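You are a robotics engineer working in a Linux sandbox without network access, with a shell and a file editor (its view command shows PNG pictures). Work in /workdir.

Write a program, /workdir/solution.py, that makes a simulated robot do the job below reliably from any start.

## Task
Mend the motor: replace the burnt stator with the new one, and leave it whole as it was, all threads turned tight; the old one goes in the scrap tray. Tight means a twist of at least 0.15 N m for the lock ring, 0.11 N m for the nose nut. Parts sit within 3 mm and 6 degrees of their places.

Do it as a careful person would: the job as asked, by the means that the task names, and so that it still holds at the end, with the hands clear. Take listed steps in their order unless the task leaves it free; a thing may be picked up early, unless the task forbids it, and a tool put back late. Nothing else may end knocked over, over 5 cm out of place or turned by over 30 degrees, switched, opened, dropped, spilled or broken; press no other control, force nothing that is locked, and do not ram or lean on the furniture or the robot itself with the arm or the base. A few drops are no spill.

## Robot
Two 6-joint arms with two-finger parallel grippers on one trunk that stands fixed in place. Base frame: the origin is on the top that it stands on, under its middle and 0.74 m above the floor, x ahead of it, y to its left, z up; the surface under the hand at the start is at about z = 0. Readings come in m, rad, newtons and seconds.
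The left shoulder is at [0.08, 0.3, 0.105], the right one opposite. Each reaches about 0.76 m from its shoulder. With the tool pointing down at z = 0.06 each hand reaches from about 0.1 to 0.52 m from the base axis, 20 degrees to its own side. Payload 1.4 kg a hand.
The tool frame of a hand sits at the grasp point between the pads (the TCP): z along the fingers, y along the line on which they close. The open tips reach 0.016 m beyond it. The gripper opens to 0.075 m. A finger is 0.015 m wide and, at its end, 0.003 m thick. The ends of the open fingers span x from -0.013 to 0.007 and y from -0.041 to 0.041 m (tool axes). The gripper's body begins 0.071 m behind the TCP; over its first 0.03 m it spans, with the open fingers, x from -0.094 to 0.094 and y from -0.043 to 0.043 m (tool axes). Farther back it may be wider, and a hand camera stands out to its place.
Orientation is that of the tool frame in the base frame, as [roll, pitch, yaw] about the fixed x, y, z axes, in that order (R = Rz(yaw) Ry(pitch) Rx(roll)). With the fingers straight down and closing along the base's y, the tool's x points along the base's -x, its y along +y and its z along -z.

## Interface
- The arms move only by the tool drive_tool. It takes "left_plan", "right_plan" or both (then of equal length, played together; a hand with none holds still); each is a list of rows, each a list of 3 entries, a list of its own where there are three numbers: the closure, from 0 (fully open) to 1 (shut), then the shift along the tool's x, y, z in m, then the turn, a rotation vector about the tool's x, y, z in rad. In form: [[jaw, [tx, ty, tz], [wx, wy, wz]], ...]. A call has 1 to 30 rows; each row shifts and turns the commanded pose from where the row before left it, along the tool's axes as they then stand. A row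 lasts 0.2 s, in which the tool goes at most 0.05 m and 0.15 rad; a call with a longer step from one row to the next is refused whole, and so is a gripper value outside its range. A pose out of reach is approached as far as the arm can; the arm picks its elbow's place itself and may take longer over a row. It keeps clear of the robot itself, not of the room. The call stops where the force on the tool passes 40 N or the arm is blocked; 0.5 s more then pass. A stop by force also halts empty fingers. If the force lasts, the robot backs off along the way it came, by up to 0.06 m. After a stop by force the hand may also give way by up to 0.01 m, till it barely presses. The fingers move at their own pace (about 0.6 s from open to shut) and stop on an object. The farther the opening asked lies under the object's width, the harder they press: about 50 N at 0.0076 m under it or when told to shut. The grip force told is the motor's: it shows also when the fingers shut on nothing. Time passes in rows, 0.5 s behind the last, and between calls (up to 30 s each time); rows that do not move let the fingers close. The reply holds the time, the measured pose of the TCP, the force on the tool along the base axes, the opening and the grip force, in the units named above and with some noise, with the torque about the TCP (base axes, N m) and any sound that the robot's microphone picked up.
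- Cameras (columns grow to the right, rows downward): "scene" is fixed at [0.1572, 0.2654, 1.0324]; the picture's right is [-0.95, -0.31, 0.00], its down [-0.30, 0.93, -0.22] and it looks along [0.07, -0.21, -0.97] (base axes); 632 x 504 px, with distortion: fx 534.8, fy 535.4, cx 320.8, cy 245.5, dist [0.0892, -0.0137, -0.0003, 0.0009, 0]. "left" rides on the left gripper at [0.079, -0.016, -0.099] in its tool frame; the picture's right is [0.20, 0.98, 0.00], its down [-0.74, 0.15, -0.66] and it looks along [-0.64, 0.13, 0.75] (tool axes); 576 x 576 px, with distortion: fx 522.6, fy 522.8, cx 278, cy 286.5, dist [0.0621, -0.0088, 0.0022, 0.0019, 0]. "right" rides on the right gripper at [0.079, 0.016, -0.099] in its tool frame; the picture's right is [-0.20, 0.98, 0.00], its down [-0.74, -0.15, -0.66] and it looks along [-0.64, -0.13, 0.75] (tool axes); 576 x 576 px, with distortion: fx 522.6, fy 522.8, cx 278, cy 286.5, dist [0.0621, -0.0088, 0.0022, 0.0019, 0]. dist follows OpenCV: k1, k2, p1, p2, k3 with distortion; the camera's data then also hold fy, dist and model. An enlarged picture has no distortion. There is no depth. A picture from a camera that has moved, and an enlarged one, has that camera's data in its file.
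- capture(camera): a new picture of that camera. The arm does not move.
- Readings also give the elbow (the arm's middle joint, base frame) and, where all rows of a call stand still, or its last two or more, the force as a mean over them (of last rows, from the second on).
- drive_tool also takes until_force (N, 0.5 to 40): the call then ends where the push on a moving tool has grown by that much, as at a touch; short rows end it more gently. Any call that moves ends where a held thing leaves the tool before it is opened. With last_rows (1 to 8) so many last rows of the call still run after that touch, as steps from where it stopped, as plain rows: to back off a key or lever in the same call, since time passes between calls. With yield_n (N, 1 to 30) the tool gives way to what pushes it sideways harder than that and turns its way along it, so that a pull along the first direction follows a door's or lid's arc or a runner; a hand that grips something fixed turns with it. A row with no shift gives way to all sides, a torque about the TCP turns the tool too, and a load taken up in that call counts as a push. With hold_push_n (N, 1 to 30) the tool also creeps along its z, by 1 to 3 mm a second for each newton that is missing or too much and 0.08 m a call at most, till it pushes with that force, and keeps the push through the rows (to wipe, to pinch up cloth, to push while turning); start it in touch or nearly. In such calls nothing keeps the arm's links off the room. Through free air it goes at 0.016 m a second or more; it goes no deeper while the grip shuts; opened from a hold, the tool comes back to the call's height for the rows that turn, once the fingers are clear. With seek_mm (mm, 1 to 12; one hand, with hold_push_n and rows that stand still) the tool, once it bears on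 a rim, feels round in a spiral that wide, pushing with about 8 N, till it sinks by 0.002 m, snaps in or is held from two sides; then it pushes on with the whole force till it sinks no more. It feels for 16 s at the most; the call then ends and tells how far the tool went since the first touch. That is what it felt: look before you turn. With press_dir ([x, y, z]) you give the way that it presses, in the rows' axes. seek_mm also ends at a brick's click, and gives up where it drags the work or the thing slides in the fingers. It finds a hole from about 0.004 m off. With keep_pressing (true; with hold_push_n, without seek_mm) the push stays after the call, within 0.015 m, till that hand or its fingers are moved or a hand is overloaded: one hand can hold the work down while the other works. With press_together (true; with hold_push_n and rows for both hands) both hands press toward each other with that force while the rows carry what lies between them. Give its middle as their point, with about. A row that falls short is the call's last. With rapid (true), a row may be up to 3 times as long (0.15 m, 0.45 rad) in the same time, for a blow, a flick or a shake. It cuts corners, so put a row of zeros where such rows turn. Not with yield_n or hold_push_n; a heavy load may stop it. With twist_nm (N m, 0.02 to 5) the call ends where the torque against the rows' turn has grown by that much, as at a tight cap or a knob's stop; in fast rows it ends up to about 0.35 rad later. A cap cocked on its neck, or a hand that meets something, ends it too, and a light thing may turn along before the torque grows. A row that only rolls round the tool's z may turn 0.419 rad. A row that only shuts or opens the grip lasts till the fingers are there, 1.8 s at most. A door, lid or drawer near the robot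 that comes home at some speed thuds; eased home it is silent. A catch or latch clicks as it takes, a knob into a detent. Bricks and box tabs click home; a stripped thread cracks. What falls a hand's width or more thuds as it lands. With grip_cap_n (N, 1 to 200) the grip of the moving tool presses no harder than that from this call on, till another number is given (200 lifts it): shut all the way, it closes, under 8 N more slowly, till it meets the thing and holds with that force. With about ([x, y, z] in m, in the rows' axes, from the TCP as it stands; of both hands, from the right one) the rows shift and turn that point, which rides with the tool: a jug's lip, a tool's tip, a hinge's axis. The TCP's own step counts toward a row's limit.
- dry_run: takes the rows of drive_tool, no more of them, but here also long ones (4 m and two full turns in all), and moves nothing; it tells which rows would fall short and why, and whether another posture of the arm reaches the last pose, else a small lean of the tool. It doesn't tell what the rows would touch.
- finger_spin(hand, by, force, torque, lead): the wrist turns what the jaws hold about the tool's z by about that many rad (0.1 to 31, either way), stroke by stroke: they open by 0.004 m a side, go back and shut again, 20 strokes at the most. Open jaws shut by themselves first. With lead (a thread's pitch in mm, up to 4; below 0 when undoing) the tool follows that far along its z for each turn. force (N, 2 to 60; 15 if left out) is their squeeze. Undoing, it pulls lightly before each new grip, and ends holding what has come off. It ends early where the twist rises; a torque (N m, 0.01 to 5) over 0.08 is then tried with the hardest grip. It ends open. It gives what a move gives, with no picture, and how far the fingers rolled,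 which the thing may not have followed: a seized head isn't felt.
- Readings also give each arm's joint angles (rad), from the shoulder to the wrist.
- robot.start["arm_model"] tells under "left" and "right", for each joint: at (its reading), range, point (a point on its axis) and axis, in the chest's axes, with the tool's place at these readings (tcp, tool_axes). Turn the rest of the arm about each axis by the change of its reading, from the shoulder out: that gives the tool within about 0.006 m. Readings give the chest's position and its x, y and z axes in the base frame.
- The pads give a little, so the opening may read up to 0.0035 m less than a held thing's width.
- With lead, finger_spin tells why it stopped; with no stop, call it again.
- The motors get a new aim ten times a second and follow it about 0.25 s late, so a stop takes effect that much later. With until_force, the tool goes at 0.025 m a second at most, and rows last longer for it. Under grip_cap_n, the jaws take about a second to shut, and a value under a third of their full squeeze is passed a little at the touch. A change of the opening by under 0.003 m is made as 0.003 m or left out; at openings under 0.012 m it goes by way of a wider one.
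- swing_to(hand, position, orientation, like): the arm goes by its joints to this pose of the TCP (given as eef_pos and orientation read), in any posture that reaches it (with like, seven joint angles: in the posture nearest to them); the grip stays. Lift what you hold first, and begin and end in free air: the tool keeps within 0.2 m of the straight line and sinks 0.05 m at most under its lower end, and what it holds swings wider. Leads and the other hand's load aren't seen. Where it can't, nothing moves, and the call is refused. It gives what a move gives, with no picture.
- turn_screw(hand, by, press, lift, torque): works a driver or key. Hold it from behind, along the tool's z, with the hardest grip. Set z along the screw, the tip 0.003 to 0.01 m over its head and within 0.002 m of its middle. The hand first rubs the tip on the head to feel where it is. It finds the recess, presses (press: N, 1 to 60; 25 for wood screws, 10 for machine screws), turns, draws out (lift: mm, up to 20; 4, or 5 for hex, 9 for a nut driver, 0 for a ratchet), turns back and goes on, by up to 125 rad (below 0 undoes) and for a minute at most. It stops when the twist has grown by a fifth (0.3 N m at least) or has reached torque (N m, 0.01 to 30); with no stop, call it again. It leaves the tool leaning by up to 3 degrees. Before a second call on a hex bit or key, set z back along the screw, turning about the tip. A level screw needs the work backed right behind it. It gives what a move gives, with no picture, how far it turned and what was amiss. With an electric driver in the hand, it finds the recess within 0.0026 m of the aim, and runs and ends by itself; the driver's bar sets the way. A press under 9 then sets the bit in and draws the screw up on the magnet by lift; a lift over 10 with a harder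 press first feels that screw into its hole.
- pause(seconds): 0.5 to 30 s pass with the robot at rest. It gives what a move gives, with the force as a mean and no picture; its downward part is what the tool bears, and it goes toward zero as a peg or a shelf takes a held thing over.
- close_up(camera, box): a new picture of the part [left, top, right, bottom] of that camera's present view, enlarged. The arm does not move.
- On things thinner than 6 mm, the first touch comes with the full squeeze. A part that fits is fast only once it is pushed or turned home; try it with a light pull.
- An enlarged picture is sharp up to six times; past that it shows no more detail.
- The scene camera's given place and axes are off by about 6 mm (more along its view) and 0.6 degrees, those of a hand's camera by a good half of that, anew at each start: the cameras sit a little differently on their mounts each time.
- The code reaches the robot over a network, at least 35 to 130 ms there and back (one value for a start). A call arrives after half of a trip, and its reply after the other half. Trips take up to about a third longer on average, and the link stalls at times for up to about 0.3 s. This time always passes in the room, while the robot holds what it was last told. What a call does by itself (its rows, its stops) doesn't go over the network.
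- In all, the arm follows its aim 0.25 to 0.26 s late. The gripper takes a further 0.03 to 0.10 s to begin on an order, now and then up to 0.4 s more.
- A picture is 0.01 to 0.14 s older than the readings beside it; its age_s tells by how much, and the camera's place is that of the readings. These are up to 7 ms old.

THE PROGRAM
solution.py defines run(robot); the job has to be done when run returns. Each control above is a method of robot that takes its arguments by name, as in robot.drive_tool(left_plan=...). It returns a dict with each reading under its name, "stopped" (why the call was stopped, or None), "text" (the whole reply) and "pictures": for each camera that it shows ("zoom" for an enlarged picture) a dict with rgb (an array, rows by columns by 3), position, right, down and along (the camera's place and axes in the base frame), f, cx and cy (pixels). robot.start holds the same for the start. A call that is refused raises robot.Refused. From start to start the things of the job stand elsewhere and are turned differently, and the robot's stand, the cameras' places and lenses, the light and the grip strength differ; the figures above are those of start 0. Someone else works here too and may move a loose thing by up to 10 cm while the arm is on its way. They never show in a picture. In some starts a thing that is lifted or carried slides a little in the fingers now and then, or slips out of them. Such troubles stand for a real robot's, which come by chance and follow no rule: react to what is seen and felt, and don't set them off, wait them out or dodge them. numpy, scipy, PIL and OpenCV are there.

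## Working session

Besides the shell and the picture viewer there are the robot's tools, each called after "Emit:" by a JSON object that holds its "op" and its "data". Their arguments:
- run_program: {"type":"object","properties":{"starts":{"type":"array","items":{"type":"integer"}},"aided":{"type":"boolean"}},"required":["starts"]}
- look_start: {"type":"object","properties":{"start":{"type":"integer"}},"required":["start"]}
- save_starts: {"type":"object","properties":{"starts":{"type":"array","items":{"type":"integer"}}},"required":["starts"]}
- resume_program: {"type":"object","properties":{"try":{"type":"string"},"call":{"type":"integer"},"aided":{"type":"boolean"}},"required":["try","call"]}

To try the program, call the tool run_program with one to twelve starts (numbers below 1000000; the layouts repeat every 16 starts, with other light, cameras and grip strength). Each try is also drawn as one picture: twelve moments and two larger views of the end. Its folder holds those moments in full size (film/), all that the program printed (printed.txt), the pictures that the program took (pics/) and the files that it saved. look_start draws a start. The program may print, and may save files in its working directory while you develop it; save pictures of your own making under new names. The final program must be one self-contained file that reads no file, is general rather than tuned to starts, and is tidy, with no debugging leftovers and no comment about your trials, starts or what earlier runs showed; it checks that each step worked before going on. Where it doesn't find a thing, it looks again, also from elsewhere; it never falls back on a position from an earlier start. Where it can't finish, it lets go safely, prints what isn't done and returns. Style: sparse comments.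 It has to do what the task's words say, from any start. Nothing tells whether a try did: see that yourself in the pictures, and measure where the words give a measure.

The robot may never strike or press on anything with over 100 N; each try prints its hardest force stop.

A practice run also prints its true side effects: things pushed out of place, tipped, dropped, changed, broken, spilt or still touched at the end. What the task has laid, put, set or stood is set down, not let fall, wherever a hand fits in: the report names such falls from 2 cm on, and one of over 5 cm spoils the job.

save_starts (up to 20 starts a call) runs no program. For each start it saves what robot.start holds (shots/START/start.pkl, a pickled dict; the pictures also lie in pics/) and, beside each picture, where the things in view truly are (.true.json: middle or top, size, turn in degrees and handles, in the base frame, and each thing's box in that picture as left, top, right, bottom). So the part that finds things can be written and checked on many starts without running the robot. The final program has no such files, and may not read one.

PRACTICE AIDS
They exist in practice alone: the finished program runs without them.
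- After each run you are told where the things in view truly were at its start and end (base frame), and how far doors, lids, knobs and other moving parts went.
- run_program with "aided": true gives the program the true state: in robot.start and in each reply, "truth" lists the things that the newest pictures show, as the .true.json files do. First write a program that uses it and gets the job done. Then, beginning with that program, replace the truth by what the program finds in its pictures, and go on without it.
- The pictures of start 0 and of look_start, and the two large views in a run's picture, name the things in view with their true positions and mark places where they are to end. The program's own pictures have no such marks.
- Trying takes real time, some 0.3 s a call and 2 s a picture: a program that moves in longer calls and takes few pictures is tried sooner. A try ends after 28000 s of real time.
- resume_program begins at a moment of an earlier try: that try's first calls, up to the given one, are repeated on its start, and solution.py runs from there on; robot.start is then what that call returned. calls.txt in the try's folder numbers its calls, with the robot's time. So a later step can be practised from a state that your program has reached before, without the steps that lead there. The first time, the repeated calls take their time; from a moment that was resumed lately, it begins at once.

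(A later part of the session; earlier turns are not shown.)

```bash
        shifts = (lattice(X, Y, MM) + UP * rises[:, None, None]).reshape(-1, 3)
        match, pose = Edges(view).fit(kind, [flat(self.axis, 0, kind.seat)], shifts, [0.5 * MM, 0.5 * MM, 2 * MM] + [0.005] * 3)
        outline = cv2.convexHull(view.project(apply(pose, kind.contour(apply(inverse(pose), view.pose[:3, 3]))[0])).astype(np.int32))
        inside = (cv2.fillConvexPoly(np.zeros(view.hidden.shape, np.uint8), outline, 1) > 0) & ~view.hidden
        return pose[2, 3] if match > 0.25 and kind.colour(view.rgb[inside]).mean() > 0.15 else None

    def free_spots(self, kind, rolls, now):
        """Places and hand yaws for laying a part on bare mat, those near the motor and the present roll first."""
        room = ndimage.distance_transform_edt(np.pad(self.bare, 1))[1:-1, 1:-1] * CELL
        outline = np.linspace(-0.115, 0.115, 17) if kind is PROPELLER else np.zeros(1)
        spots = [(self.hand.chain.base + r * heading(az), az + roll, abs(roll - now))
                 for r in np.arange(0.2, 0.38, 0.02) for az in np.arange(-0.9, 1.3, 0.07) for roll in rolls]
        for xy, yaw, _ in sorted(spots, key=lambda spot: norm(spot[0] - self.axis) + 0.04 * spot[2]):
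            points = np.r_[xy, 0] + np.r_[heading(yaw), 0] * outline[:, None]
            index = np.clip(np.round((points - self.MAP[0, 0])[:, :2] / CELL), 0, len(room) - 1).astype(int)
            if room[tuple(index.T)].min() > kind.radius + 30 * MM and self.clearance(points, kind) > kind.radius + 35 * MM:
                yield xy, yaw


# ---------------------------------------------------------------- the job

NEAR_SWEEP = [(0.19, az, 0.19, 0, 0.2) for az in (0.8, 0.4, 0, -0.4, -0.8, -1.15)]
FAR_SWEEP = [(0.25, az, 0.24, 0, 0.5) for az in (-1.1, -0.7, -0.3, 0.1, 0.5, 0.9)]
INNER_SWEEP = [(0.19, az, 0.15, roll, 0) for az, roll in ((0.4, 1.5), (0.4, -1.5), (-0.4, -1.5), (-1.1, -1.5))]


class Job:
    def __init__(self, robot):
        self.robot, self.hand = robot, Hand(robot)
        self.bench = Bench(self.hand)
        self.scene_shift = np.zeros(3)
        self.todo = [('take off', kind) for kind in self.bench.stack]
        self.todo += [('put on', kind) for kind in (NEW, RING, SPACER, BELL, PROPELLER, WASHER, NUT)]

    def mend(self):
        while self.todo:
            verb, kind = self.todo[0]
            self.persist(self.take_off if verb == 'take off' else self.put_on, kind)
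            self.todo.pop(0)

    def persist(self, step, kind):
        for attempt in range(9):
            try:
                if attempt:
                    self.recover(kind)
                return step(kind)
            except Mishap as mishap:
                reason = str(mishap)
        raise Trouble(reason)

    def recover(self, kind):
        """Find out where the part is after a mishap."""
        hand, bench = self.hand, self.bench
        if hand.held and kind not in bench.stack:
            return
        here = hand.pose[:2, 3]
        hand.open(opening(kind))
        if kind in bench.stack or norm(here - bench.axis) < 0.05:
            if self.inspect(kind):
                return
        self.search(kind, bench.places[kind][:2, 3] if kind in bench.places else here)

    def retire(self):
        """Put down what is held and take the hand clear."""
        hand = self.hand
        kind = hand.held
        try:
            if kind and kind not in self.bench.stack:
                self.park(kind)
        except (Mishap, Trouble):
            pass
        hand.open(OPEN)
        hand.travel(hand_down(hand.chain.base + [0.26, 0], 0.15, 0))

    # -- looking round

    def scene(self):
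        view = View(self.robot.capture(camera='scene')['pictures']['scene'])
        view.pose = shifted(view.given, self.scene_shift)
        return view

    def sweep(self, lookouts):
        hand = self.hand
        for r, az, z, roll, lean in lookouts:
            pose = self.choose([hand_down(hand.chain.base + r * heading(az), z, az + roll, lean)], OPEN, spare=0.0)
            if pose is not None:
                hand.travel(pose)
                yield hand.look()

    def watch(self, xy, rolls=(0, 0.8, -0.8, 1.5, -1.5)):
        """A view from above a place, or None if the arm cannot get there."""
        hand, az = self.hand, self.hand.azimuth(xy)
        pose = self.choose((backed(grip_pose(xy - 0.025 * heading(az + roll), 0, az + roll, lean), CRUISE - TIP + 5 * MM)
                            for roll in rolls for lean in (0, 0.15, 0.3, 0.45, -0.2)), hand.width, spare=0.04)
        if pose is None:
            return None
        hand.travel(pose)
        return hand.look()

    def survey(self):
        hand, bench = self.hand, self.bench
        scene, views, seated, found = self.scene(), [], False, False
        for lookouts in (NEAR_SWEEP, FAR_SWEEP, INNER_SWEEP):
            for view in self.sweep(lookouts):
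                views.append(view)
                seated = seated or hand.learn_seat(view)
            found = found or self.find_motor(views) or self.find_motor([scene])
            if seated and found:
                break
        else:
            raise Trouble('the fingertips or the motor cannot be made out')
        close = [view for view in (self.watch(bench.axis, [roll]) for roll in (-0.9, 0.9, 0.0)) if view and hand.learn_plate(view, True)]
        for view in views + close:
            view.pose = hand.camera(view, hand.state)
        yaw = hand.state[hand.MOTOR][2]
        for plate in PLATE_PATCH.find([scene], bench.axis, 0.03, [yaw]):
            self.scene_shift = hand.motor[:3, 3] - plate[:3, 3]
            scene.pose = shifted(scene.given, self.scene_shift)
        views += close + [scene]
        bench.blades = bearing(bench.along_blades(views[:-1], flat(bench.axis, yaw, PROPELLER.seat), 90)[:2, 0])
        bench.bare = cv2.blur(laid_flat(views, is_mat, bench.MAP)[0], (3, 3)) > 0.25
        bench.leaflet = next(iter(LEAFLET.find(views, (0.48, 0), 0.25, np.arange(-200, -40, 4) * DEG)), None)
        bench.tray = next(iter(TRAY.find(views, (0.25, 0.05), 0.3, HALF_TURN)), None)
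        spots = self.spots(NEW, views)
        self.search(NEW, spots[0] if spots else None)

    def find_motor(self, views):
        hand = self.hand
        for plate in PLATE_PATCH.find(views, hand.chain.base + 0.33 * heading(-0.4), 0.25, HALF_TURN, count=2):
            hand.state[hand.MOTOR] = *plate[:2, 3], bearing(plate[:2, 0])
            if any(view and hand.learn_plate(view, True) for view in (self.watch(plate[:2, 3], [roll]) for roll in (0, 0.9))):
                return True
        return False

    def spots(self, kind, views):
        """Places within the arm's reach where the views show the colour and size of a thing."""
        patch, base = TRAY if kind is TRAY else kind.patch, self.hand.chain.base
        yaws = HALF_TURN[::3] if kind in (TRAY, PROPELLER) else (0.0,)
        found = (pose[:2, 3] for pose in patch.find(views, base + [0.15, -0.1], 0.45, yaws, count=6))
        return [xy for xy in found if 0.09 < norm(xy - base) < 0.55 and not self.bench.behind_leaflet(xy)][:3]

    def guesses(self, kind, near):
        if near is not None:
            yield near
        yield from self.spots(kind, [self.scene()])
        for view in self.sweep(NEAR_SWEEP + FAR_SWEEP + INNER_SWEEP):
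            yield from self.spots(kind, [view])
        yield from self.spots(kind, [self.scene()])

    def search(self, kind, near):
        """Look for a loose part or the tray until it is seen from above."""
        bench, tried = self.bench, []
        bench.places.pop(kind, None)
        for guess in self.guesses(kind, near):
            if all(norm(guess - xy) > 15 * MM for xy in tried):
                tried.append(guess)
                view = self.watch(guess)
                pose = view and bench.sight(kind, view, guess, 0.12)
                if pose is not None and kind is TRAY:
                    bench.tray = pose
                    return
                if pose is not None:
                    bench.places[kind] = pose
                    return
        raise Trouble('the %s cannot be found' % ('scrap tray' if kind is TRAY else kind.name))

    def choose(self, poses, width, but=None, floor=-1.0, spare=0.1):
        """The first of the tool poses that is clear of everything and within reach; tight fits come last."""
        hand, points, tight = self.hand, hand_points(width), []
        for pose in poses:
            at = apply(pose, points)
            room = min(self.bench.clearance(at, but, floor), at[points[:, 2] < -0.06, 2].min())
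            if 2 * MM < room <= 12 * MM:
                tight.append((-room, pose))
            elif room > 12 * MM and hand.margin(pose) > spare and hand.can_reach(pose):
                return pose
        tight = (pose for _, pose in sorted(tight, key=first))
        return next((pose for pose in tight if hand.margin(pose) > spare and hand.can_reach(pose)), None)

    # -- on the table

    def fetch(self, kind):
        """Pick a part up so that it can go on the shaft; one that lies badly is first stood on a better spot."""
        for _ in range(4):
            leans = {lean: cost for cost, _, lean in reversed(self.shaft_grips(kind))}
            if is_upright(self.bench.places[kind]) and self.pick(kind, leans):
                return
            self.pick_anyhow(kind)
            self.park(kind)
        raise Trouble('the %s cannot be stood upright' % kind.name)

    def pick_anyhow(self, kind):
        if not self.pick(kind, {lean: abs(lean) for lean in np.arange(-8, 9) * 0.075}):
            raise Trouble('the %s lies out of reach' % kind.name)

    def pick(self, kind, leans):
        """Take a loose part with one of the leans, which come with their costs. False if no grip is possible."""
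        hand, bench = self.hand, self.bench
        pose = bench.places[kind]
        az, liked = hand.azimuth(pose[:2, 3]), 1.2 if kind.turns else 0.0
        on_side = abs(pose[2, 2]) < 0.6

        def aim(pose, yaw, lean):
            if on_side or kind is PROPELLER:
                yaw += wrap(bearing(pose[:2, 2 if on_side else 0]) - yaw, np.pi)
            return grip_pose(middle(kind, pose)[:2], lowest(kind, pose) + (0.7 * MM if on_side else kind.tips - 0.7 * MM), yaw, lean)

        def hold(pose, tool):
            hold = inverse(tool) @ pose
            flip = frame(UP * kind.height, DOWN)
            return hold @ flip if kind.two_way and hold[2, 2] > 0 else hold

        options = []
        for yaw in az + (np.array([-np.pi / 2, np.pi / 2]) if on_side or kind is PROPELLER else ROLLS):
            for lean, cost in leans.items():
                tool = aim(pose, yaw, lean)
                cost = hold(pose, tool)[2, 2] if on_side else cost + 0.1 * abs(wrap(hand_yaw(tool) - az) - liked)
                options.append((cost, tool))
        if hand.width < opening(kind) - 3 * MM or hand.width > opening(kind) + 3 * MM:
            hand.open(opening(kind))
        tool = self.choose((tool for _, tool in sorted(options, key=first)), opening(kind), kind, lowest(kind, pose))
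        if tool is None:
            return False
        yaw, lean = hand_yaw(tool), -hand.stance(tool)[5]
        for rise, go in ((0.045, hand.travel), (0.012, hand.move)):
            go(backed(tool, rise))
            seen = bench.sight(kind, hand.look(), middle(kind, pose)[:2], 0.02)
            if seen is None or abs(abs(seen[2, 2]) - abs(pose[2, 2])) > 0.4:
                raise Mishap('the %s is not where it was' % kind.name)
            pose = bench.places[kind] = seen
            tool = aim(pose, yaw, lean)
        hand.come_down(tool, (5 * MM, 0))
        hand.shut(kind, hand.pose @ hold(pose, hand.pose), LIGHT)
        del bench.places[kind]
        hand.shift(UP * 12 * MM, step=0.01)
        return True

    def rest_pose(self, xy, floor, yaw, lean):
        """Tool pose at which the held part, or else a fingertip, just touches the floor at xy."""
        hand = self.hand
        tool = hand_down((0, 0), 0, yaw, lean)
        low = min(lowest(hand.held, tool @ hand.hold), apply(tool, FINGER[:, 0])[:, 2].min() + 0.5 * MM)
        return shifted(tool, np.r_[xy - middle(hand.held, tool @ hand.hold)[:2], floor - low])

    def park(self, kind):
        """Stand the held part on bare mat. If it cannot be righted yet, lay it so that the next grip can."""
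        hand = self.hand
        lean, roll = hand.lean, hand.stance(hand.pose)[3]
        if abs(lean) > 1.25:
            lean -= np.sign(lean) * np.pi / 2
        rolls = (-1.5, 1.5) if abs(hand.lean) > 0.65 else ROLLS[::2]
        spots = self.bench.free_spots(kind, rolls, roll)
        tool = self.choose((self.rest_pose(xy, 0, yaw, np.clip(lean, -0.65, 0.65)) for xy, yaw in spots), opening(kind))
        if tool is None:
            raise Trouble('there is no room for the ' + kind.name)
        self.set_down(kind, tool, opening(kind))

    def scrap(self, kind):
        hand, bench = self.hand, self.bench
        self.search(TRAY, None if bench.tray is None else bench.tray[:2, 3])
        xy, width = bench.tray[:2, 3], 2 * kind.radius + 12 * MM
        options = sorted((abs(tip) + 0.1 * abs(roll), roll, tip) for roll in ROLLS for tip in (0, 0.15, 0.3, -0.15, -0.3))
        lean = wrap(hand.lean, np.pi / 2)
        tool = self.choose((self.rest_pose(xy, TRAY_FLOOR, hand.azimuth(xy) + roll, lean + tip) for _, roll, tip in options), width)
        if tool is None:
            raise Trouble('the scrap tray is out of reach')
        hand.travel(backed(tool, 0.05))
        tray = bench.sight(TRAY, hand.look(), xy, 0.03)
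        if tray is None or norm(tray[:2, 3] - xy) > 12 * MM:
            raise Mishap('the scrap tray is not where it was')
        self.set_down(kind, tool, width)
        if bench.in_tray(middle(kind, bench.places[kind])) < 15 * MM:
            raise Mishap('the %s is not in the tray' % kind.name)

    def set_down(self, kind, tool, width):
        """Lower the held part until it bears, let go and see that it stands there."""
        hand, bench = self.hand, self.bench
        hand.travel(shifted(tool, UP * 12 * MM))
        for step in np.array([14, 4, 4, 4]) * MM:
            if hand.shift(UP * -step, step=0.005) > 2 * MM - step:
                break
        pose = hand.pose @ hand.hold
        if hand.pose[2, 3] - tool[2, 3] > 10 * MM:
            bench.bare[norm(bench.MAP - pose[:3, 3], 2) < 0.05] = False
            raise Mishap('something lies in the way')
        hand.drive([hand.read])
        hand.open(width)
        bench.places[kind] = pose
        hand.move(backed(hand.pose, 0.03))
        seen = bench.sight(kind, hand.look(), middle(kind, pose)[:2], 0.02)
        if seen is None:
            raise Mishap('the %s did not stay where it was put' % kind.name)
        bench.places[kind] = seen

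    # -- on the shaft

    def within_reach(self, kind, z, rolls, lean):
        axis = self.bench.axis
        return all(self.hand.margin(grip_pose(axis, z + kind.tips, self.hand.azimuth(axis) + roll, lean)) > 0.06 for roll in rolls)

    def stroke(self, kind, lean):
        """How far the hand can turn a threaded part to either side."""
        z = kind.seat + kind.turns * PITCH + 5 * MM
        return next((half for half in np.arange(1.95, 0.5, -0.15) if self.within_reach(kind, z, np.array([1, -1, 0, 0.5]) * half, lean)), 0)

    def shaft_grips(self, kind, leans=LEANS):
        """Cost, roll and lean of the grips with which a part can go up and down the shaft, the cheapest first."""
        blades = wrap(self.bench.blades - self.hand.azimuth(self.bench.axis), np.pi)
        rolls = (blades, blades - np.sign(blades) * np.pi) if kind is PROPELLER else (0, 1.5, -1.5)
        grips = []
        for lean in leans:
            roll = next((roll for roll in rolls if self.within_reach(kind, SHAFT_TIP + 12 * MM, [roll], lean)), None)
            half = self.stroke(kind, lean) if kind.turns and roll is not None else 2
            if roll is not None and half:
                grips.append((abs(lean) + 0.05 * abs(roll) + 2 - half, roll, lean))
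        return sorted(grips)

    def inspect(self, kind, grip=None):
        """Look at the part on the shaft from just above, with open fingers. False if it is not there."""
        hand, bench = self.hand, self.bench
        if grip is None:
            grips = self.shaft_grips(kind)
            if not grips:
                raise Trouble('the motor is out of reach')
            grip = grips[0][1:]
        if abs(hand.width - opening(kind)) > 3 * MM:
            hand.open(opening(kind))
        for rise in (8 * MM, 20 * MM):
            hand.travel(grip_pose(bench.axis, kind.seat + kind.height + rise, hand.azimuth(bench.axis) + grip[0], grip[1]))
            view = hand.look()
            hand.learn_plate(view)
            level = bench.level_on_shaft(kind, view)
            if level is not None:
                bench.places.pop(kind, None)
                bench.stack[kind] = kind.seat if abs(level - kind.seat) < 2 * MM else level
                return True
        bench.stack.pop(kind, None)
        return False

    def grasp(self, kind, force, roll=None):
        """Close on a part on the shaft, from just above it or after a stroke."""
        hand, bench = self.hand, self.bench
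        now, lean = hand.stance(hand.pose)[[3, 5]] * [1, -1]
        az, z = hand.azimuth(bench.axis), bench.stack[kind]
        now, lean = wrap(hand_yaw(hand.pose) - az), LEANS[abs(LEANS - lean).argmin()]
        if roll is None:
            roll = now
        else:
            rolls = np.linspace(now, roll, int(abs(roll - now) / 0.27) + 2)
            hand.move(*(grip_pose(bench.axis, z + kind.tips + 4 * MM, az + a, lean) for a in rolls), swing=0.3, rest=1, rapid=True)
            hand.learn_plate(hand.look())
        hand.come_down(grip_pose(bench.axis, z + kind.tips, az + roll, lean), (3 * MM, 0) if roll == now else (0,))
        hand.shut(kind, flat(bench.axis, az + roll, z), force)

    def twirl(self, roll, bias, **options):
        """Turn the held part along its thread to this roll, bearing up or down by bias. True if it came tight."""
        hand, axis = self.hand, self.bench.axis
        az, foot = hand.azimuth(axis), hand.foot
        now = wrap(hand_yaw(hand.pose) - az)
        rolls = np.linspace(now, roll, int(abs(roll - now) / 0.14) + 2)[1:]
        poses = (hand.carry_pose(axis, foot + bias + (a - now) / (2 * np.pi) * PITCH, az + a) for a in rolls)
        tight = hand.drive([hand.as_read(pose) for pose in poses], **options)
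        kind = hand.held
        level = self.bench.stack[kind] + (wrap(hand_yaw(hand.pose) - az) - now) / (2 * np.pi) * PITCH
        self.bench.stack[kind] = np.clip(level, kind.seat, kind.seat + kind.turns * PITCH)
        return tight

    def comes_away(self, foot):
        """Pull lightly at the held part: whether it rises clear of the height that its thread would keep it at."""
        hand = self.hand
        hand.shift(UP * (foot + 12 * MM - hand.foot - (hand.aim - hand.read)[2, 3]), step=0.006)
        if hand.foot > foot + 4 * MM:
            return True
        hand.drive([hand.read])
        return False

    def take_off(self, kind):
        hand, bench = self.hand, self.bench
        if kind in bench.stack:
            if not self.inspect(kind):
                raise Mishap('the %s is not on the shaft' % kind.name)
            if kind.turns:
                self.unscrew(kind)
            else:
                self.grasp(kind, LIGHT)
            del bench.stack[kind]
            yaw = hand_yaw(hand.pose)
            hand.move(*(hand.carry_pose(bench.axis, z, yaw) for z in np.linspace(hand.foot, SHAFT_TIP + 12 * MM, 4)[1:]), step=0.015)
        elif not hand.held:
            if kind is OLD and bench.tray is not None and bench.in_tray(middle(kind, bench.places[kind])) > 15 * MM:
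                return
            self.pick_anyhow(kind)
        if kind is OLD:
            self.scrap(kind)
        else:
            self.park(kind)

    def unscrew(self, kind):
        hand = self.hand
        half = self.stroke(kind, -hand.stance(hand.pose)[5])
        for _ in range(int(kind.turns * np.pi / half) + 5):
            self.grasp(kind, HARD, -half)
            foot = hand.foot + half / np.pi * PITCH
            self.twirl(half, 2 * MM)
            if self.comes_away(foot):
                return
            hand.open(opening(kind))
        raise Trouble('the %s does not come off' % kind.name)

    def put_on(self, kind):
        hand, bench = self.hand, self.bench
        start = kind.seat + kind.turns * PITCH
        if kind not in bench.stack:
            if not hand.held:
                self.fetch(kind)
            self.offer(kind)
        elif bench.stack[kind] > start + 2 * MM:
            self.grasp(kind, LIGHT)
            self.press(start)
        if kind.turns:
            self.screw_on(kind)
        elif hand.held:
            hand.drive([hand.read])
        grip = wrap(hand_yaw(hand.pose) - hand.azimuth(bench.axis)), -hand.stance(hand.pose)[5]
        hand.open(opening(kind))
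        if not self.inspect(kind, grip) or bench.stack[kind] != kind.seat:
            raise Mishap('the %s is not home' % kind.name)

    def measure(self):
        """See where the shaft is and how the part sits in the fingers."""
        hand = self.hand
        view = hand.look()
        hand.learn_plate(view)
        tool = hand.pose
        match, pose = Edges(view).fit(hand.held, [tool @ hand.hold], lattice(tool[:3, 0], tool[:3, 2], 7 * MM),
                                      [2 * MM, 0.5 * MM, 2 * MM, 0.005, 0.015, 0.005], tool[:3, :3])
        if match > 0.3:
            hand.hold = inverse(tool) @ pose

    def offer(self, kind):
        """Slide the held part down the shaft, to its seat or to the start of its thread."""
        hand, bench = self.hand, self.bench
        grips = self.shaft_grips(kind, [hand.lean]) if abs(hand.lean) < 0.7 else []
        if not grips:
            self.park(kind)
            raise Mishap('the %s needs another grip' % kind.name)
        roll = grips[0][1]
        if kind.turns:
            rolls = np.arange(self.stroke(kind, hand.lean), 0, -0.15)
            roll = next((a for a in rolls if self.within_reach(kind, SHAFT_TIP + 10 * MM, [a], hand.lean)), roll)
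        yaw = hand.azimuth(bench.axis) + roll
        if kind is PROPELLER:
            yaw -= wrap(bearing((hand.pose @ hand.hold)[:2, 0]) - hand_yaw(hand.pose), np.pi)
        hand.travel(hand.carry_pose(bench.axis, SHAFT_TIP + 10 * MM, yaw))
        self.measure()
        if kind.mouth < SHAFT_TIP:
            hand.come_down(hand.carry_pose(bench.axis, SHAFT_TIP, yaw), [3 * MM])
            hand.move(hand.carry_pose(bench.axis, kind.mouth + 10 * MM, yaw), step=0.012)
            self.measure()
        hand.come_down(hand.carry_pose(bench.axis, kind.mouth, yaw), (6 * MM, 3.5 * MM, 1.5 * MM))
        start = kind.seat + kind.turns * PITCH
        if start < kind.mouth - 9 * MM:
            self.press(kind.mouth - 5 * MM)
        self.press(start)
        bench.stack[kind] = start

    def press(self, z):
        """Push the held part down the shaft to height z; if it catches, feel round for the way in."""
        hand = self.hand
        hand.come_down(hand.carry_pose(self.bench.axis, z, hand_yaw(hand.pose)), [-3.5 * MM])
        for radius in (2.5 * MM, 4.5 * MM, None):
            if hand.foot > z + 1.5 * MM:
                self.measure()
            if hand.foot < z + 1.5 * MM:
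                return
            if radius:
                circle = [np.r_[heading(a) * radius, 0] for a in np.linspace(0, 2 * np.pi, 11)]
                hand.drive([shifted(hand.aim, d) for d in circle] + [hand.aim], step=0.003)
        raise Mishap('the %s does not go down the shaft' % hand.held.name)

    def screw_on(self, kind):
        hand, bench = self.hand, self.bench
        half, fresh = self.stroke(kind, -hand.stance(hand.pose)[5]), hand.held
        if not half:
            raise Mishap('the hand cannot turn here')
        for _ in range(int(kind.turns * np.pi / half) + 5):
            if not hand.held:
                self.grasp(kind, FIRM, half)
            tight = self.twirl(-half, -4 * MM if fresh else -2 * MM, twist_nm=kind.twist + 0.04)
            if fresh and self.comes_away(hand.foot):
                del bench.stack[kind]
                raise Mishap('the thread of the %s did not catch' % kind.name)
            fresh = False
            hand.drive([hand.read])
            hand.open(opening(kind))
            if tight and self.tighten(kind):
                return
        raise Trouble('the %s does not come tight' % kind.name)

    def tighten(self, kind):
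        """Wind the part up against its seat to about twice the twist asked for. False if it turns freely."""
        hand, axis = self.hand, self.bench.axis
        self.grasp(kind, HARD, 0.4)
        yaw, foot = hand_yaw(hand.pose), hand.foot
        for angle in np.arange(0.025, 0.6, 0.025):
            hand.drive([hand.as_read(hand.carry_pose(axis, foot, yaw - angle))], rest=2)
            if hand.twist > 2 * kind.twist + 0.02:
                return True
        hand.open(opening(kind))
        return False


def run(robot):
    job = Job(robot)
    try:
        job.survey()
        job.mend()
    except (Mishap, Trouble, robot.Refused) as trouble:
        print('Stopped: %s. Not done: %s.' % (trouble, ', '.join('%s the %s' % (verb, kind.name) for verb, kind in job.todo)))
    try:
        job.retire()
    except (Mishap, robot.Refused) as trouble:
        print('The hand is not drawn back: %s.' % trouble)
EOF
python3 - <<'EOF'
p='/workdir/src/40_job.py';s=open(p).read()
s=s.replace('''        if self.leaflet is not None:
            x, y, _ = apply(inverse(self.leaflet), points).T
            gaps.append(np.maximum(abs(x) - 0.215, 0.342 * z - 0.94 * (y + LEAFLET.half[1])))
        return np.min(gaps, initial=1.0)
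''','''        return min(np.min(gaps, initial=1.0), self.off_leaflet(points).min())
''')
s=s.replace('''    def clearance(self, points''','''    def off_leaflet(self, points):
        """How far the points lie before or beside the leaflet's sloping face."""
        if self.leaflet is None:
            return np.ones(1)
        x, y, z = apply(inverse(self.leaflet), points).T
        return np.maximum(abs(x) - 0.215, 0.342 * z - 0.94 * (y + LEAFLET.half[1]))

    def clearance(self, points''')
s=s.replace('''        found = (pose[:2, 3] for pose in patch.find(views, base + [0.15, -0.1], 0.45, yaws, count=6))
        return [xy for xy in found if 0.09 < norm(xy - base) < 0.55 and not self.bench.behind_leaflet(xy)][:3]''','''        found = (pose[:3, 3] for pose in patch.find(views, base + [0.15, -0.1], 0.45, yaws, count=6))
        return [at[:2] for at in found if 0.09 < norm(at[:2] - base) < 0.55 and self.bench.off_leaflet(at) > 0][:3]''')
open(p,'w').write(s)
EOF
cat > src/dev_tail.py <<'EOF'


import pickle as _pk, time as _tm, io as _io, base64 as _b64, zlib as _zl, sys as _sys
np.set_printoptions(linewidth=220, suppress=True, precision=1)
_LOG = []
_TXT = []
_CK = {}
_VIEWS = []
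_P = []
_J = []
_RESUME = None
_KINDS = ('NUT', 'WASHER', 'PROPELLER', 'BELL', 'SPACER', 'RING', 'OLD', 'NEW', 'TRAY')
_DEPTH = [0]


def say(*a):
    _TXT.append('#%d t%d ' % ((_P[0].n, _P[0].clock) if _P else (0, 0)) + ' ' * _DEPTH[0] + ' '.join(('%.2f' % x) if isinstance(x, float) else str(x) for x in a))


class _Pick(_pk.Pickler):
    def persistent_id(s, o):
        if isinstance(o, _Proxy): return 'robot'
        if isinstance(o, (Kind, Patch)): return next(k for k in _KINDS if globals()[k] is o)
        if isinstance(o, type) and o.__module__ == _Proxy.__module__ and globals().get(o.__name__) is o: return o.__name__


class _Unpick(_pk.Unpickler):
    def persistent_load(s, k):
        return _P[0] if k == 'robot' else globals()[k]


def _dump(obj):
    b = _io.BytesIO(); _Pick(b, 4).dump(obj); return _zl.compress(b.getvalue())


def checkpoint(tag, obj):
    _CK[tag] = (_P[0].n, _dump((_P[0].n, _P[0].truth, obj)))


def truth(name):
    t = _P[0].truth.get('long propeller' if name == 'propeller' else name)
    return t and '{%s z%s yaw %s tilt %s n%d}' % (t['centre'][:2], t['foot_top_z'][0], t['yaw'], t['tilt'], t['n'])


class _Proxy:
    def __init__(s, robot):
        s._r = robot; s.start = robot.start; s.Refused = robot.Refused; s.n = 0; s.truth = {}; s.clock = 0
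        s._keep('start', {}, robot.start)

    def _keep(s, name, kw, r):
        s.clock = r.get('clock', s.clock)
        for t in r.get('truth', []):
            if 'centre' in t: s.truth[t['name']] = dict(t, n=s.n)
        _LOG.append((s.n, name, kw, {k: (v if k != 'pictures' else {c: {a: b for a, b in p.items() if a != 'rgb'} for c, p in v.items()}) for k, v in r.items()}))

    def __getattr__(s, name):
        f = getattr(s._r, name)

        def g(**kw):
            r = f(**kw); s.n += 1; s._keep(name, kw, r)
            extra = [l for l in r['text'].split('\n') if l and not l.startswith(('left_', 'right_', 'chest', 'clock', 'left joints', 'truth', 'stops so far', 'every row'))]
            if name not in ('capture', 'close_up') and (r.get('stopped') or extra):
                say('!!', name, str(extra)[:230])
            return r
        return g


def _short(x):
    if isinstance(x, Kind): return x.name.split()[-1]
    if isinstance(x, np.ndarray) and x.shape == (4, 4): return 'T%s tilt %.0f yaw %.0f' % (x[:3, 3] * 1e3, np.degrees(np.arccos(min(1, abs(x[2, 2])))), bearing(x[:2, 0]) / DEG)
    if isinstance(x, np.ndarray) and x.shape == (2,): return str(x * 1e3)
    if isinstance(x, (bool, np.bool_)) or x is None: return str(x)
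    if isinstance(x, (float, int)): return '%.4g' % x
    if isinstance(x, tuple) and len(x) < 4: return '(' + ' '.join(_short(v) for v in x) + ')'
    return '.'


def _state():
    h = _J[0].hand; s = h.stance(h.pose)
    t = '| tcp%s r%.2f l%.2f w%.1f' % (np.r_[s[:2] - h.motor[:2, 3], s[2]] * 1e3, s[3], -s[5], h.width * 1e3)
    if h.held: t += ' foot%s hold%s %.1f' % (((h.pose @ h.hold)[:3, 3] - h.motor[:3, 3]) * 1e3, h.hold[:3, 3] * 1e3, h.lean / DEG)
    return t + ' tw%.2f' % h.twist


def _trace(cls, name, enter=False, state=True, real=False):
    f = getattr(cls, name)

    def g(self, *a, **kw):
        head = name + '(' + ' '.join(_short(x) for x in a) + ')'
        if enter: say(head); _DEPTH[0] += 1
        try:
            r = f(self, *a, **kw)
        except (Mishap, Trouble) as e:
            if not getattr(e, 'told', 0): say('** %s in %s: %s' % (type(e).__name__, head, str(e)[:150]), _state()); e.told = 1
            raise
        finally:
            if enter: _DEPTH[0] -= 1
        if not enter: say(head, '->', _short(r), _state() if state else '', (truth(a[0].name) or '') if real and isinstance(a[0], Kind) else '')
        return r
    setattr(cls, name, g)


for _n in 'survey take_off put_on recover search fetch pick park scrap offer unscrew screw_on retire'.split(): _trace(Job, _n, True)
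for _n in 'twirl comes_away measure press tighten set_down'.split(): _trace(Job, _n)
_trace(Hand, 'shut'); _trace(Hand, 'learn_seat', state=False)
_trace(Bench, 'sight', state=False, real=True); _trace(Bench, 'level_on_shaft', state=False, real=True); _trace(Edges, 'fit', state=False)
_look, _learn, _persist, _scene = Hand.look, Hand.learn_plate, Job.persist, Job.scene


def _keepview(h, v, tag):
    v.rec = dict(n=_P[0].n, tag=tag, name=_J[0].todo[0][1].name if _J[0].todo else None, rgb=np.clip(v.rgb / v.gain + 0.5, 0, 255).astype(np.uint8), gain=v.gain, f=v.f, c=v.c, k=v.k, pose=v.pose, given=v.given, q=h.q, play=h.swivel - h.q[0], tool=h.pose, motor=h.motor, width=h.width, hold=h.hold if h.held else None, truth=dict(_P[0].truth))
    _VIEWS.append(v.rec); return v


def _learn2(h, v, *a):
    before = h.pose; ok = _learn(h, v, *a); d = gap(h.pose, before)
    v.rec.update(pose=v.pose, tool=h.pose, motor=h.motor)
    if not ok or a or norm(d[:3]) > 1.2 * MM: say('plate', ok, d * ([1e3] * 3 + [57.3] * 3), h.state[h.MOTOR] * [1e3, 1e3, 57.3])
    return ok


def _persist2(job, step, kind):
    checkpoint(job.todo[0][0].split()[1] + '_' + kind.name.split()[-1], job)
    return _persist(job, step, kind)


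Hand.look = lambda h: _keepview(h, _look(h), _sys._getframe(1).f_code.co_name)
Job.scene = lambda job: _keepview(job.hand, _scene(job), 'scene')
Hand.learn_plate, Job.persist = _learn2, _persist2
_init = Job.__init__
Job.__init__ = lambda job, robot: (_J.append(job), _init(job, robot))[1]
_run = run


def run(robot):
    p = _Proxy(robot); _P.append(p); t = _tm.time(); c = _tm.process_time()
    try:
        if _RESUME:
            p.n, p.truth, job = _Unpick(_io.BytesIO(_zl.decompress(_b64.b64decode(_RESUME)))).load()
            _J.append(job)
            if 'resume' in globals(): resume(p, job)
            else: job.mend(); job.retire()
        else:
            _run(p)
    except Exception:
        import traceback; say(traceback.format_exc()); print(traceback.format_exc()[-600:])
    finally:
        say('real', round(_tm.time() - t), 'cpu', round(_tm.process_time() - c), 'calls', p.n)
        if _J: checkpoint('end', _J[0])
        _pk.dump(_LOG, open('log.pkl', 'wb')); _pk.dump(_CK, open('ck.pkl', 'wb')); open('say.txt', 'w').write('\n'.join(_TXT) + '\n')
        for v in _VIEWS: v['rgb'] = cv2.imencode('.jpg', v['rgb'], [cv2.IMWRITE_JPEG_QUALITY, 97])[1] if 0 else None
        _pk.dump(_VIEWS, open('views.pkl', 'wb'))
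EOF
ls runs/018_start8/pics | head -5; du -sh runs/018_start8; df -h . | tail -1
cat > src/exp8.py <<'EOF'


def run(robot):
    job = Job(robot); job.survey(); b = job.bench
    say('motor', job.hand.state[15:18] * [1e3, 1e3, 57.3], truth('nose nut'), 'blades', b.blades / DEG, 'shift', job.scene_shift * 1e3)
    say('leaflet', _short(b.leaflet), truth('leaflet')); say('tray', _short(b.tray), truth('scrap tray'))
    job.fetch(NEW); job.park(NEW)
EOF
python3 mk.py "10_base 20_plate 25_parts 30_hand 40_job exp8"
```

```text
000_left.json
000_left.png
000_right.json
000_right.png
000_scene.json
50M	runs/018_start8
/dev/vda        252G  2.2G   80G   3% /
```

Emit:
{"op": "run_program", "data": {"starts": [19,23,30,26], "aided": true}}

```text
start 19: the program ran to its end; ended at 61 s after 81 calls; force stops 0; side effects: none; picture: runs/019_start19/film.png
truly, at the start (base frame, m): new stator middle [0.136, 0.209, 0.007], turned -159.0 degrees; rotor bell middle [0.29, 0.134, 0.041], turned -135.0 degrees; long propeller middle [0.29, 0.134, 0.065], turned -135.0 degrees; propeller washer middle [0.29, 0.134, 0.074], turned -135.0 degrees; nose nut middle [0.29, 0.134, 0.091], turned -135.0 degrees; scrap tray top [0.244, -0.026, 0.004], turned -126.0 degrees; scrap tray middle [0.244, -0.026, 0.013], turned -126.0 degrees; leaflet middle [0.579, -0.016, 0.133], turned -139.0 degrees
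truly, at the end (base frame, m): new stator middle [0.136, 0.209, 0.007], turned -159.0 degrees; rotor bell middle [0.29, 0.134, 0.041], turned -135.0 degrees; long propeller middle [0.29, 0.134, 0.065], turned -135.0 degrees; propeller washer middle [0.29, 0.134, 0.074], turned -135.0 degrees; nose nut middle [0.29, 0.134, 0.091], turned -135.0 degrees; scrap tray top [0.244, -0.026, 0.004], turned -126.0 degrees; scrap tray middle [0.244, -0.026, 0.013], turned -126.0 degrees; leaflet middle [0.579, -0.016, 0.133], turned -139.0 degrees
un(p)
    ~~~~^^^
  File "solution.py", line 1533, in run
    job = Job(robot); job.survey(); b = job.bench
                      ~~~~~~~~~~^^
  File "solution.py", line 1628, in g
    r = f(self, *a, **kw)
  File "solution.py", line 1131, in survey
    self.search(NEW, spots[0] if spots else None)
    ~~~~~~~~~~~^^^^^^^^^^^^^^^^^^^^^^^^^^^^^^^^^^
  File "solution.py", line 1628, in g
    r = f(self, *a, **kw)
  File "solution.py", line 1171, in search
    raise Trouble('the %s cannot be found' % ('scrap tray' if kind is TRAY else kind.name))
<run_path>.Trouble: the new stator cannot be found

start 23: the program ran to its end; ended at 47 s after 53 calls; force stops 0; side effects: none; picture: runs/019_start23/film.png
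truly, at the start (base frame, m): new stator middle [0.433, -0.046, 0.007], turned 9.0 degrees; rotor bell middle [0.45, 0.09, 0.041], turned 180.0 degrees; long propeller middle [0.45, 0.09, 0.065], turned -180.0 degrees; propeller washer middle [0.45, 0.09, 0.074], turned -180.0 degrees; nose nut middle [0.45, 0.09, 0.091], turned 180.0 degrees; burnt stator middle [0.45, 0.09, 0.029], turned -180.0 degrees; scrap tray top [0.22, 0.01, 0.004], turned -180.0 degrees; leaflet middle [0.557, -0.281, 0.133], turned -175.0 degrees; scrap tray middle [0.22, 0.01, 0.013], turned -180.0 degrees
truly, at the end (base frame, m): new stator middle [0.404, 0.208, 0.007], turned 36.0 degrees; rotor bell middle [0.45, 0.09, 0.041], turned 180.0 degrees; long propeller middle [0.45, 0.09, 0.065], turned -180.0 degrees; propeller washer middle [0.45, 0.09, 0.074], turned -180.0 degrees; nose nut middle [0.45, 0.09, 0.091], turned 180.0 degrees; burnt stator middle [0.45, 0.09, 0.029], turned -180.0 degrees; scrap tray top [0.22, 0.01, 0.004], turned -180.0 degrees; scrap tray middle [0.22, 0.01, 0.013], turned -180.0 degrees; leaflet middle [0.557, -0.281, 0.133], turned -175.0 degrees

start 30: the program ran to its end; ended at 90 s after 243 calls; force stops 0; side effects: none; picture: runs/019_start30/film.png
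truly, at the start (base frame, m): new stator middle [0.071, 0.055, 0.007], turned 179.0 degrees; rotor bell middle [0.325, 0.17, 0.041], turned -135.0 degrees; long propeller middle [0.325, 0.17, 0.065], turned -135.0 degrees; propeller washer middle [0.325, 0.17, 0.074], turned -135.0 degrees; nose nut middle [0.325, 0.17, 0.091], turned -135.0 degrees; scrap tray top [0.219, -0.049, 0.004], turned -135.0 degrees; scrap tray middle [0.219, -0.049, 0.013], turned -135.0 degrees; leaflet middle [0.603, 0.03, 0.133], turned -148.0 degrees
truly, at the end (base frame, m): new stator middle [0.32, 0.325, 0.007], turned -78.0 degrees; rotor bell middle [0.325, 0.17, 0.041], turned -135.0 degrees; long propeller middle [0.325, 0.17, 0.065], turned -135.0 degrees; propeller washer middle [0.325, 0.17, 0.074], turned -135.0 degrees; nose nut middle [0.325, 0.17, 0.091], turned -135.0 degrees; scrap tray top [0.219, -0.049, 0.004], turned -135.0 degrees; scrap tray middle [0.219, -0.049, 0.013], turned -135.0 degrees; leaflet middle [0.603, 0.03, 0.133], turned -148.0 degrees

start 26: the program ran to its end; ended at 46 s after 52 calls; force stops 0; side effects: none; picture: runs/019_start26/film.png
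truly, at the start (base frame, m): new stator middle [0.332, 0.006, 0.007], turned 94.0 degrees; rotor bell middle [0.29, 0.134, 0.041], turned -135.0 degrees; long propeller middle [0.29, 0.134, 0.065], turned -135.0 degrees; propeller washer middle [0.29, 0.134, 0.074], turned -135.0 degrees; nose nut middle [0.29, 0.134, 0.091], turned -135.0 degrees; scrap tray top [0.184, -0.085, 0.004], turned -135.0 degrees; leaflet middle [0.528, -0.07, 0.133], turned -147.0 degrees; scrap tray middle [0.184, -0.085, 0.013], turned -135.0 degrees
truly, at the end (base frame, m): new stator middle [0.258, 0.26, 0.007], turned 118.0 degrees; rotor bell middle [0.29, 0.134, 0.041], turned -135.0 degrees; long propeller middle [0.29, 0.134, 0.065], turned -135.0 degrees; propeller washer middle [0.29, 0.134, 0.074], turned -135.0 degrees; nose nut middle [0.29, 0.134, 0.091], turned -135.0 degrees; scrap tray top [0.184, -0.085, 0.004], turned -135.0 degrees; leaflet middle [0.528, -0.07, 0.133], turned -147.0 degrees; scrap tray middle [0.184, -0.085, 0.013], turned -135.0 degrees
```

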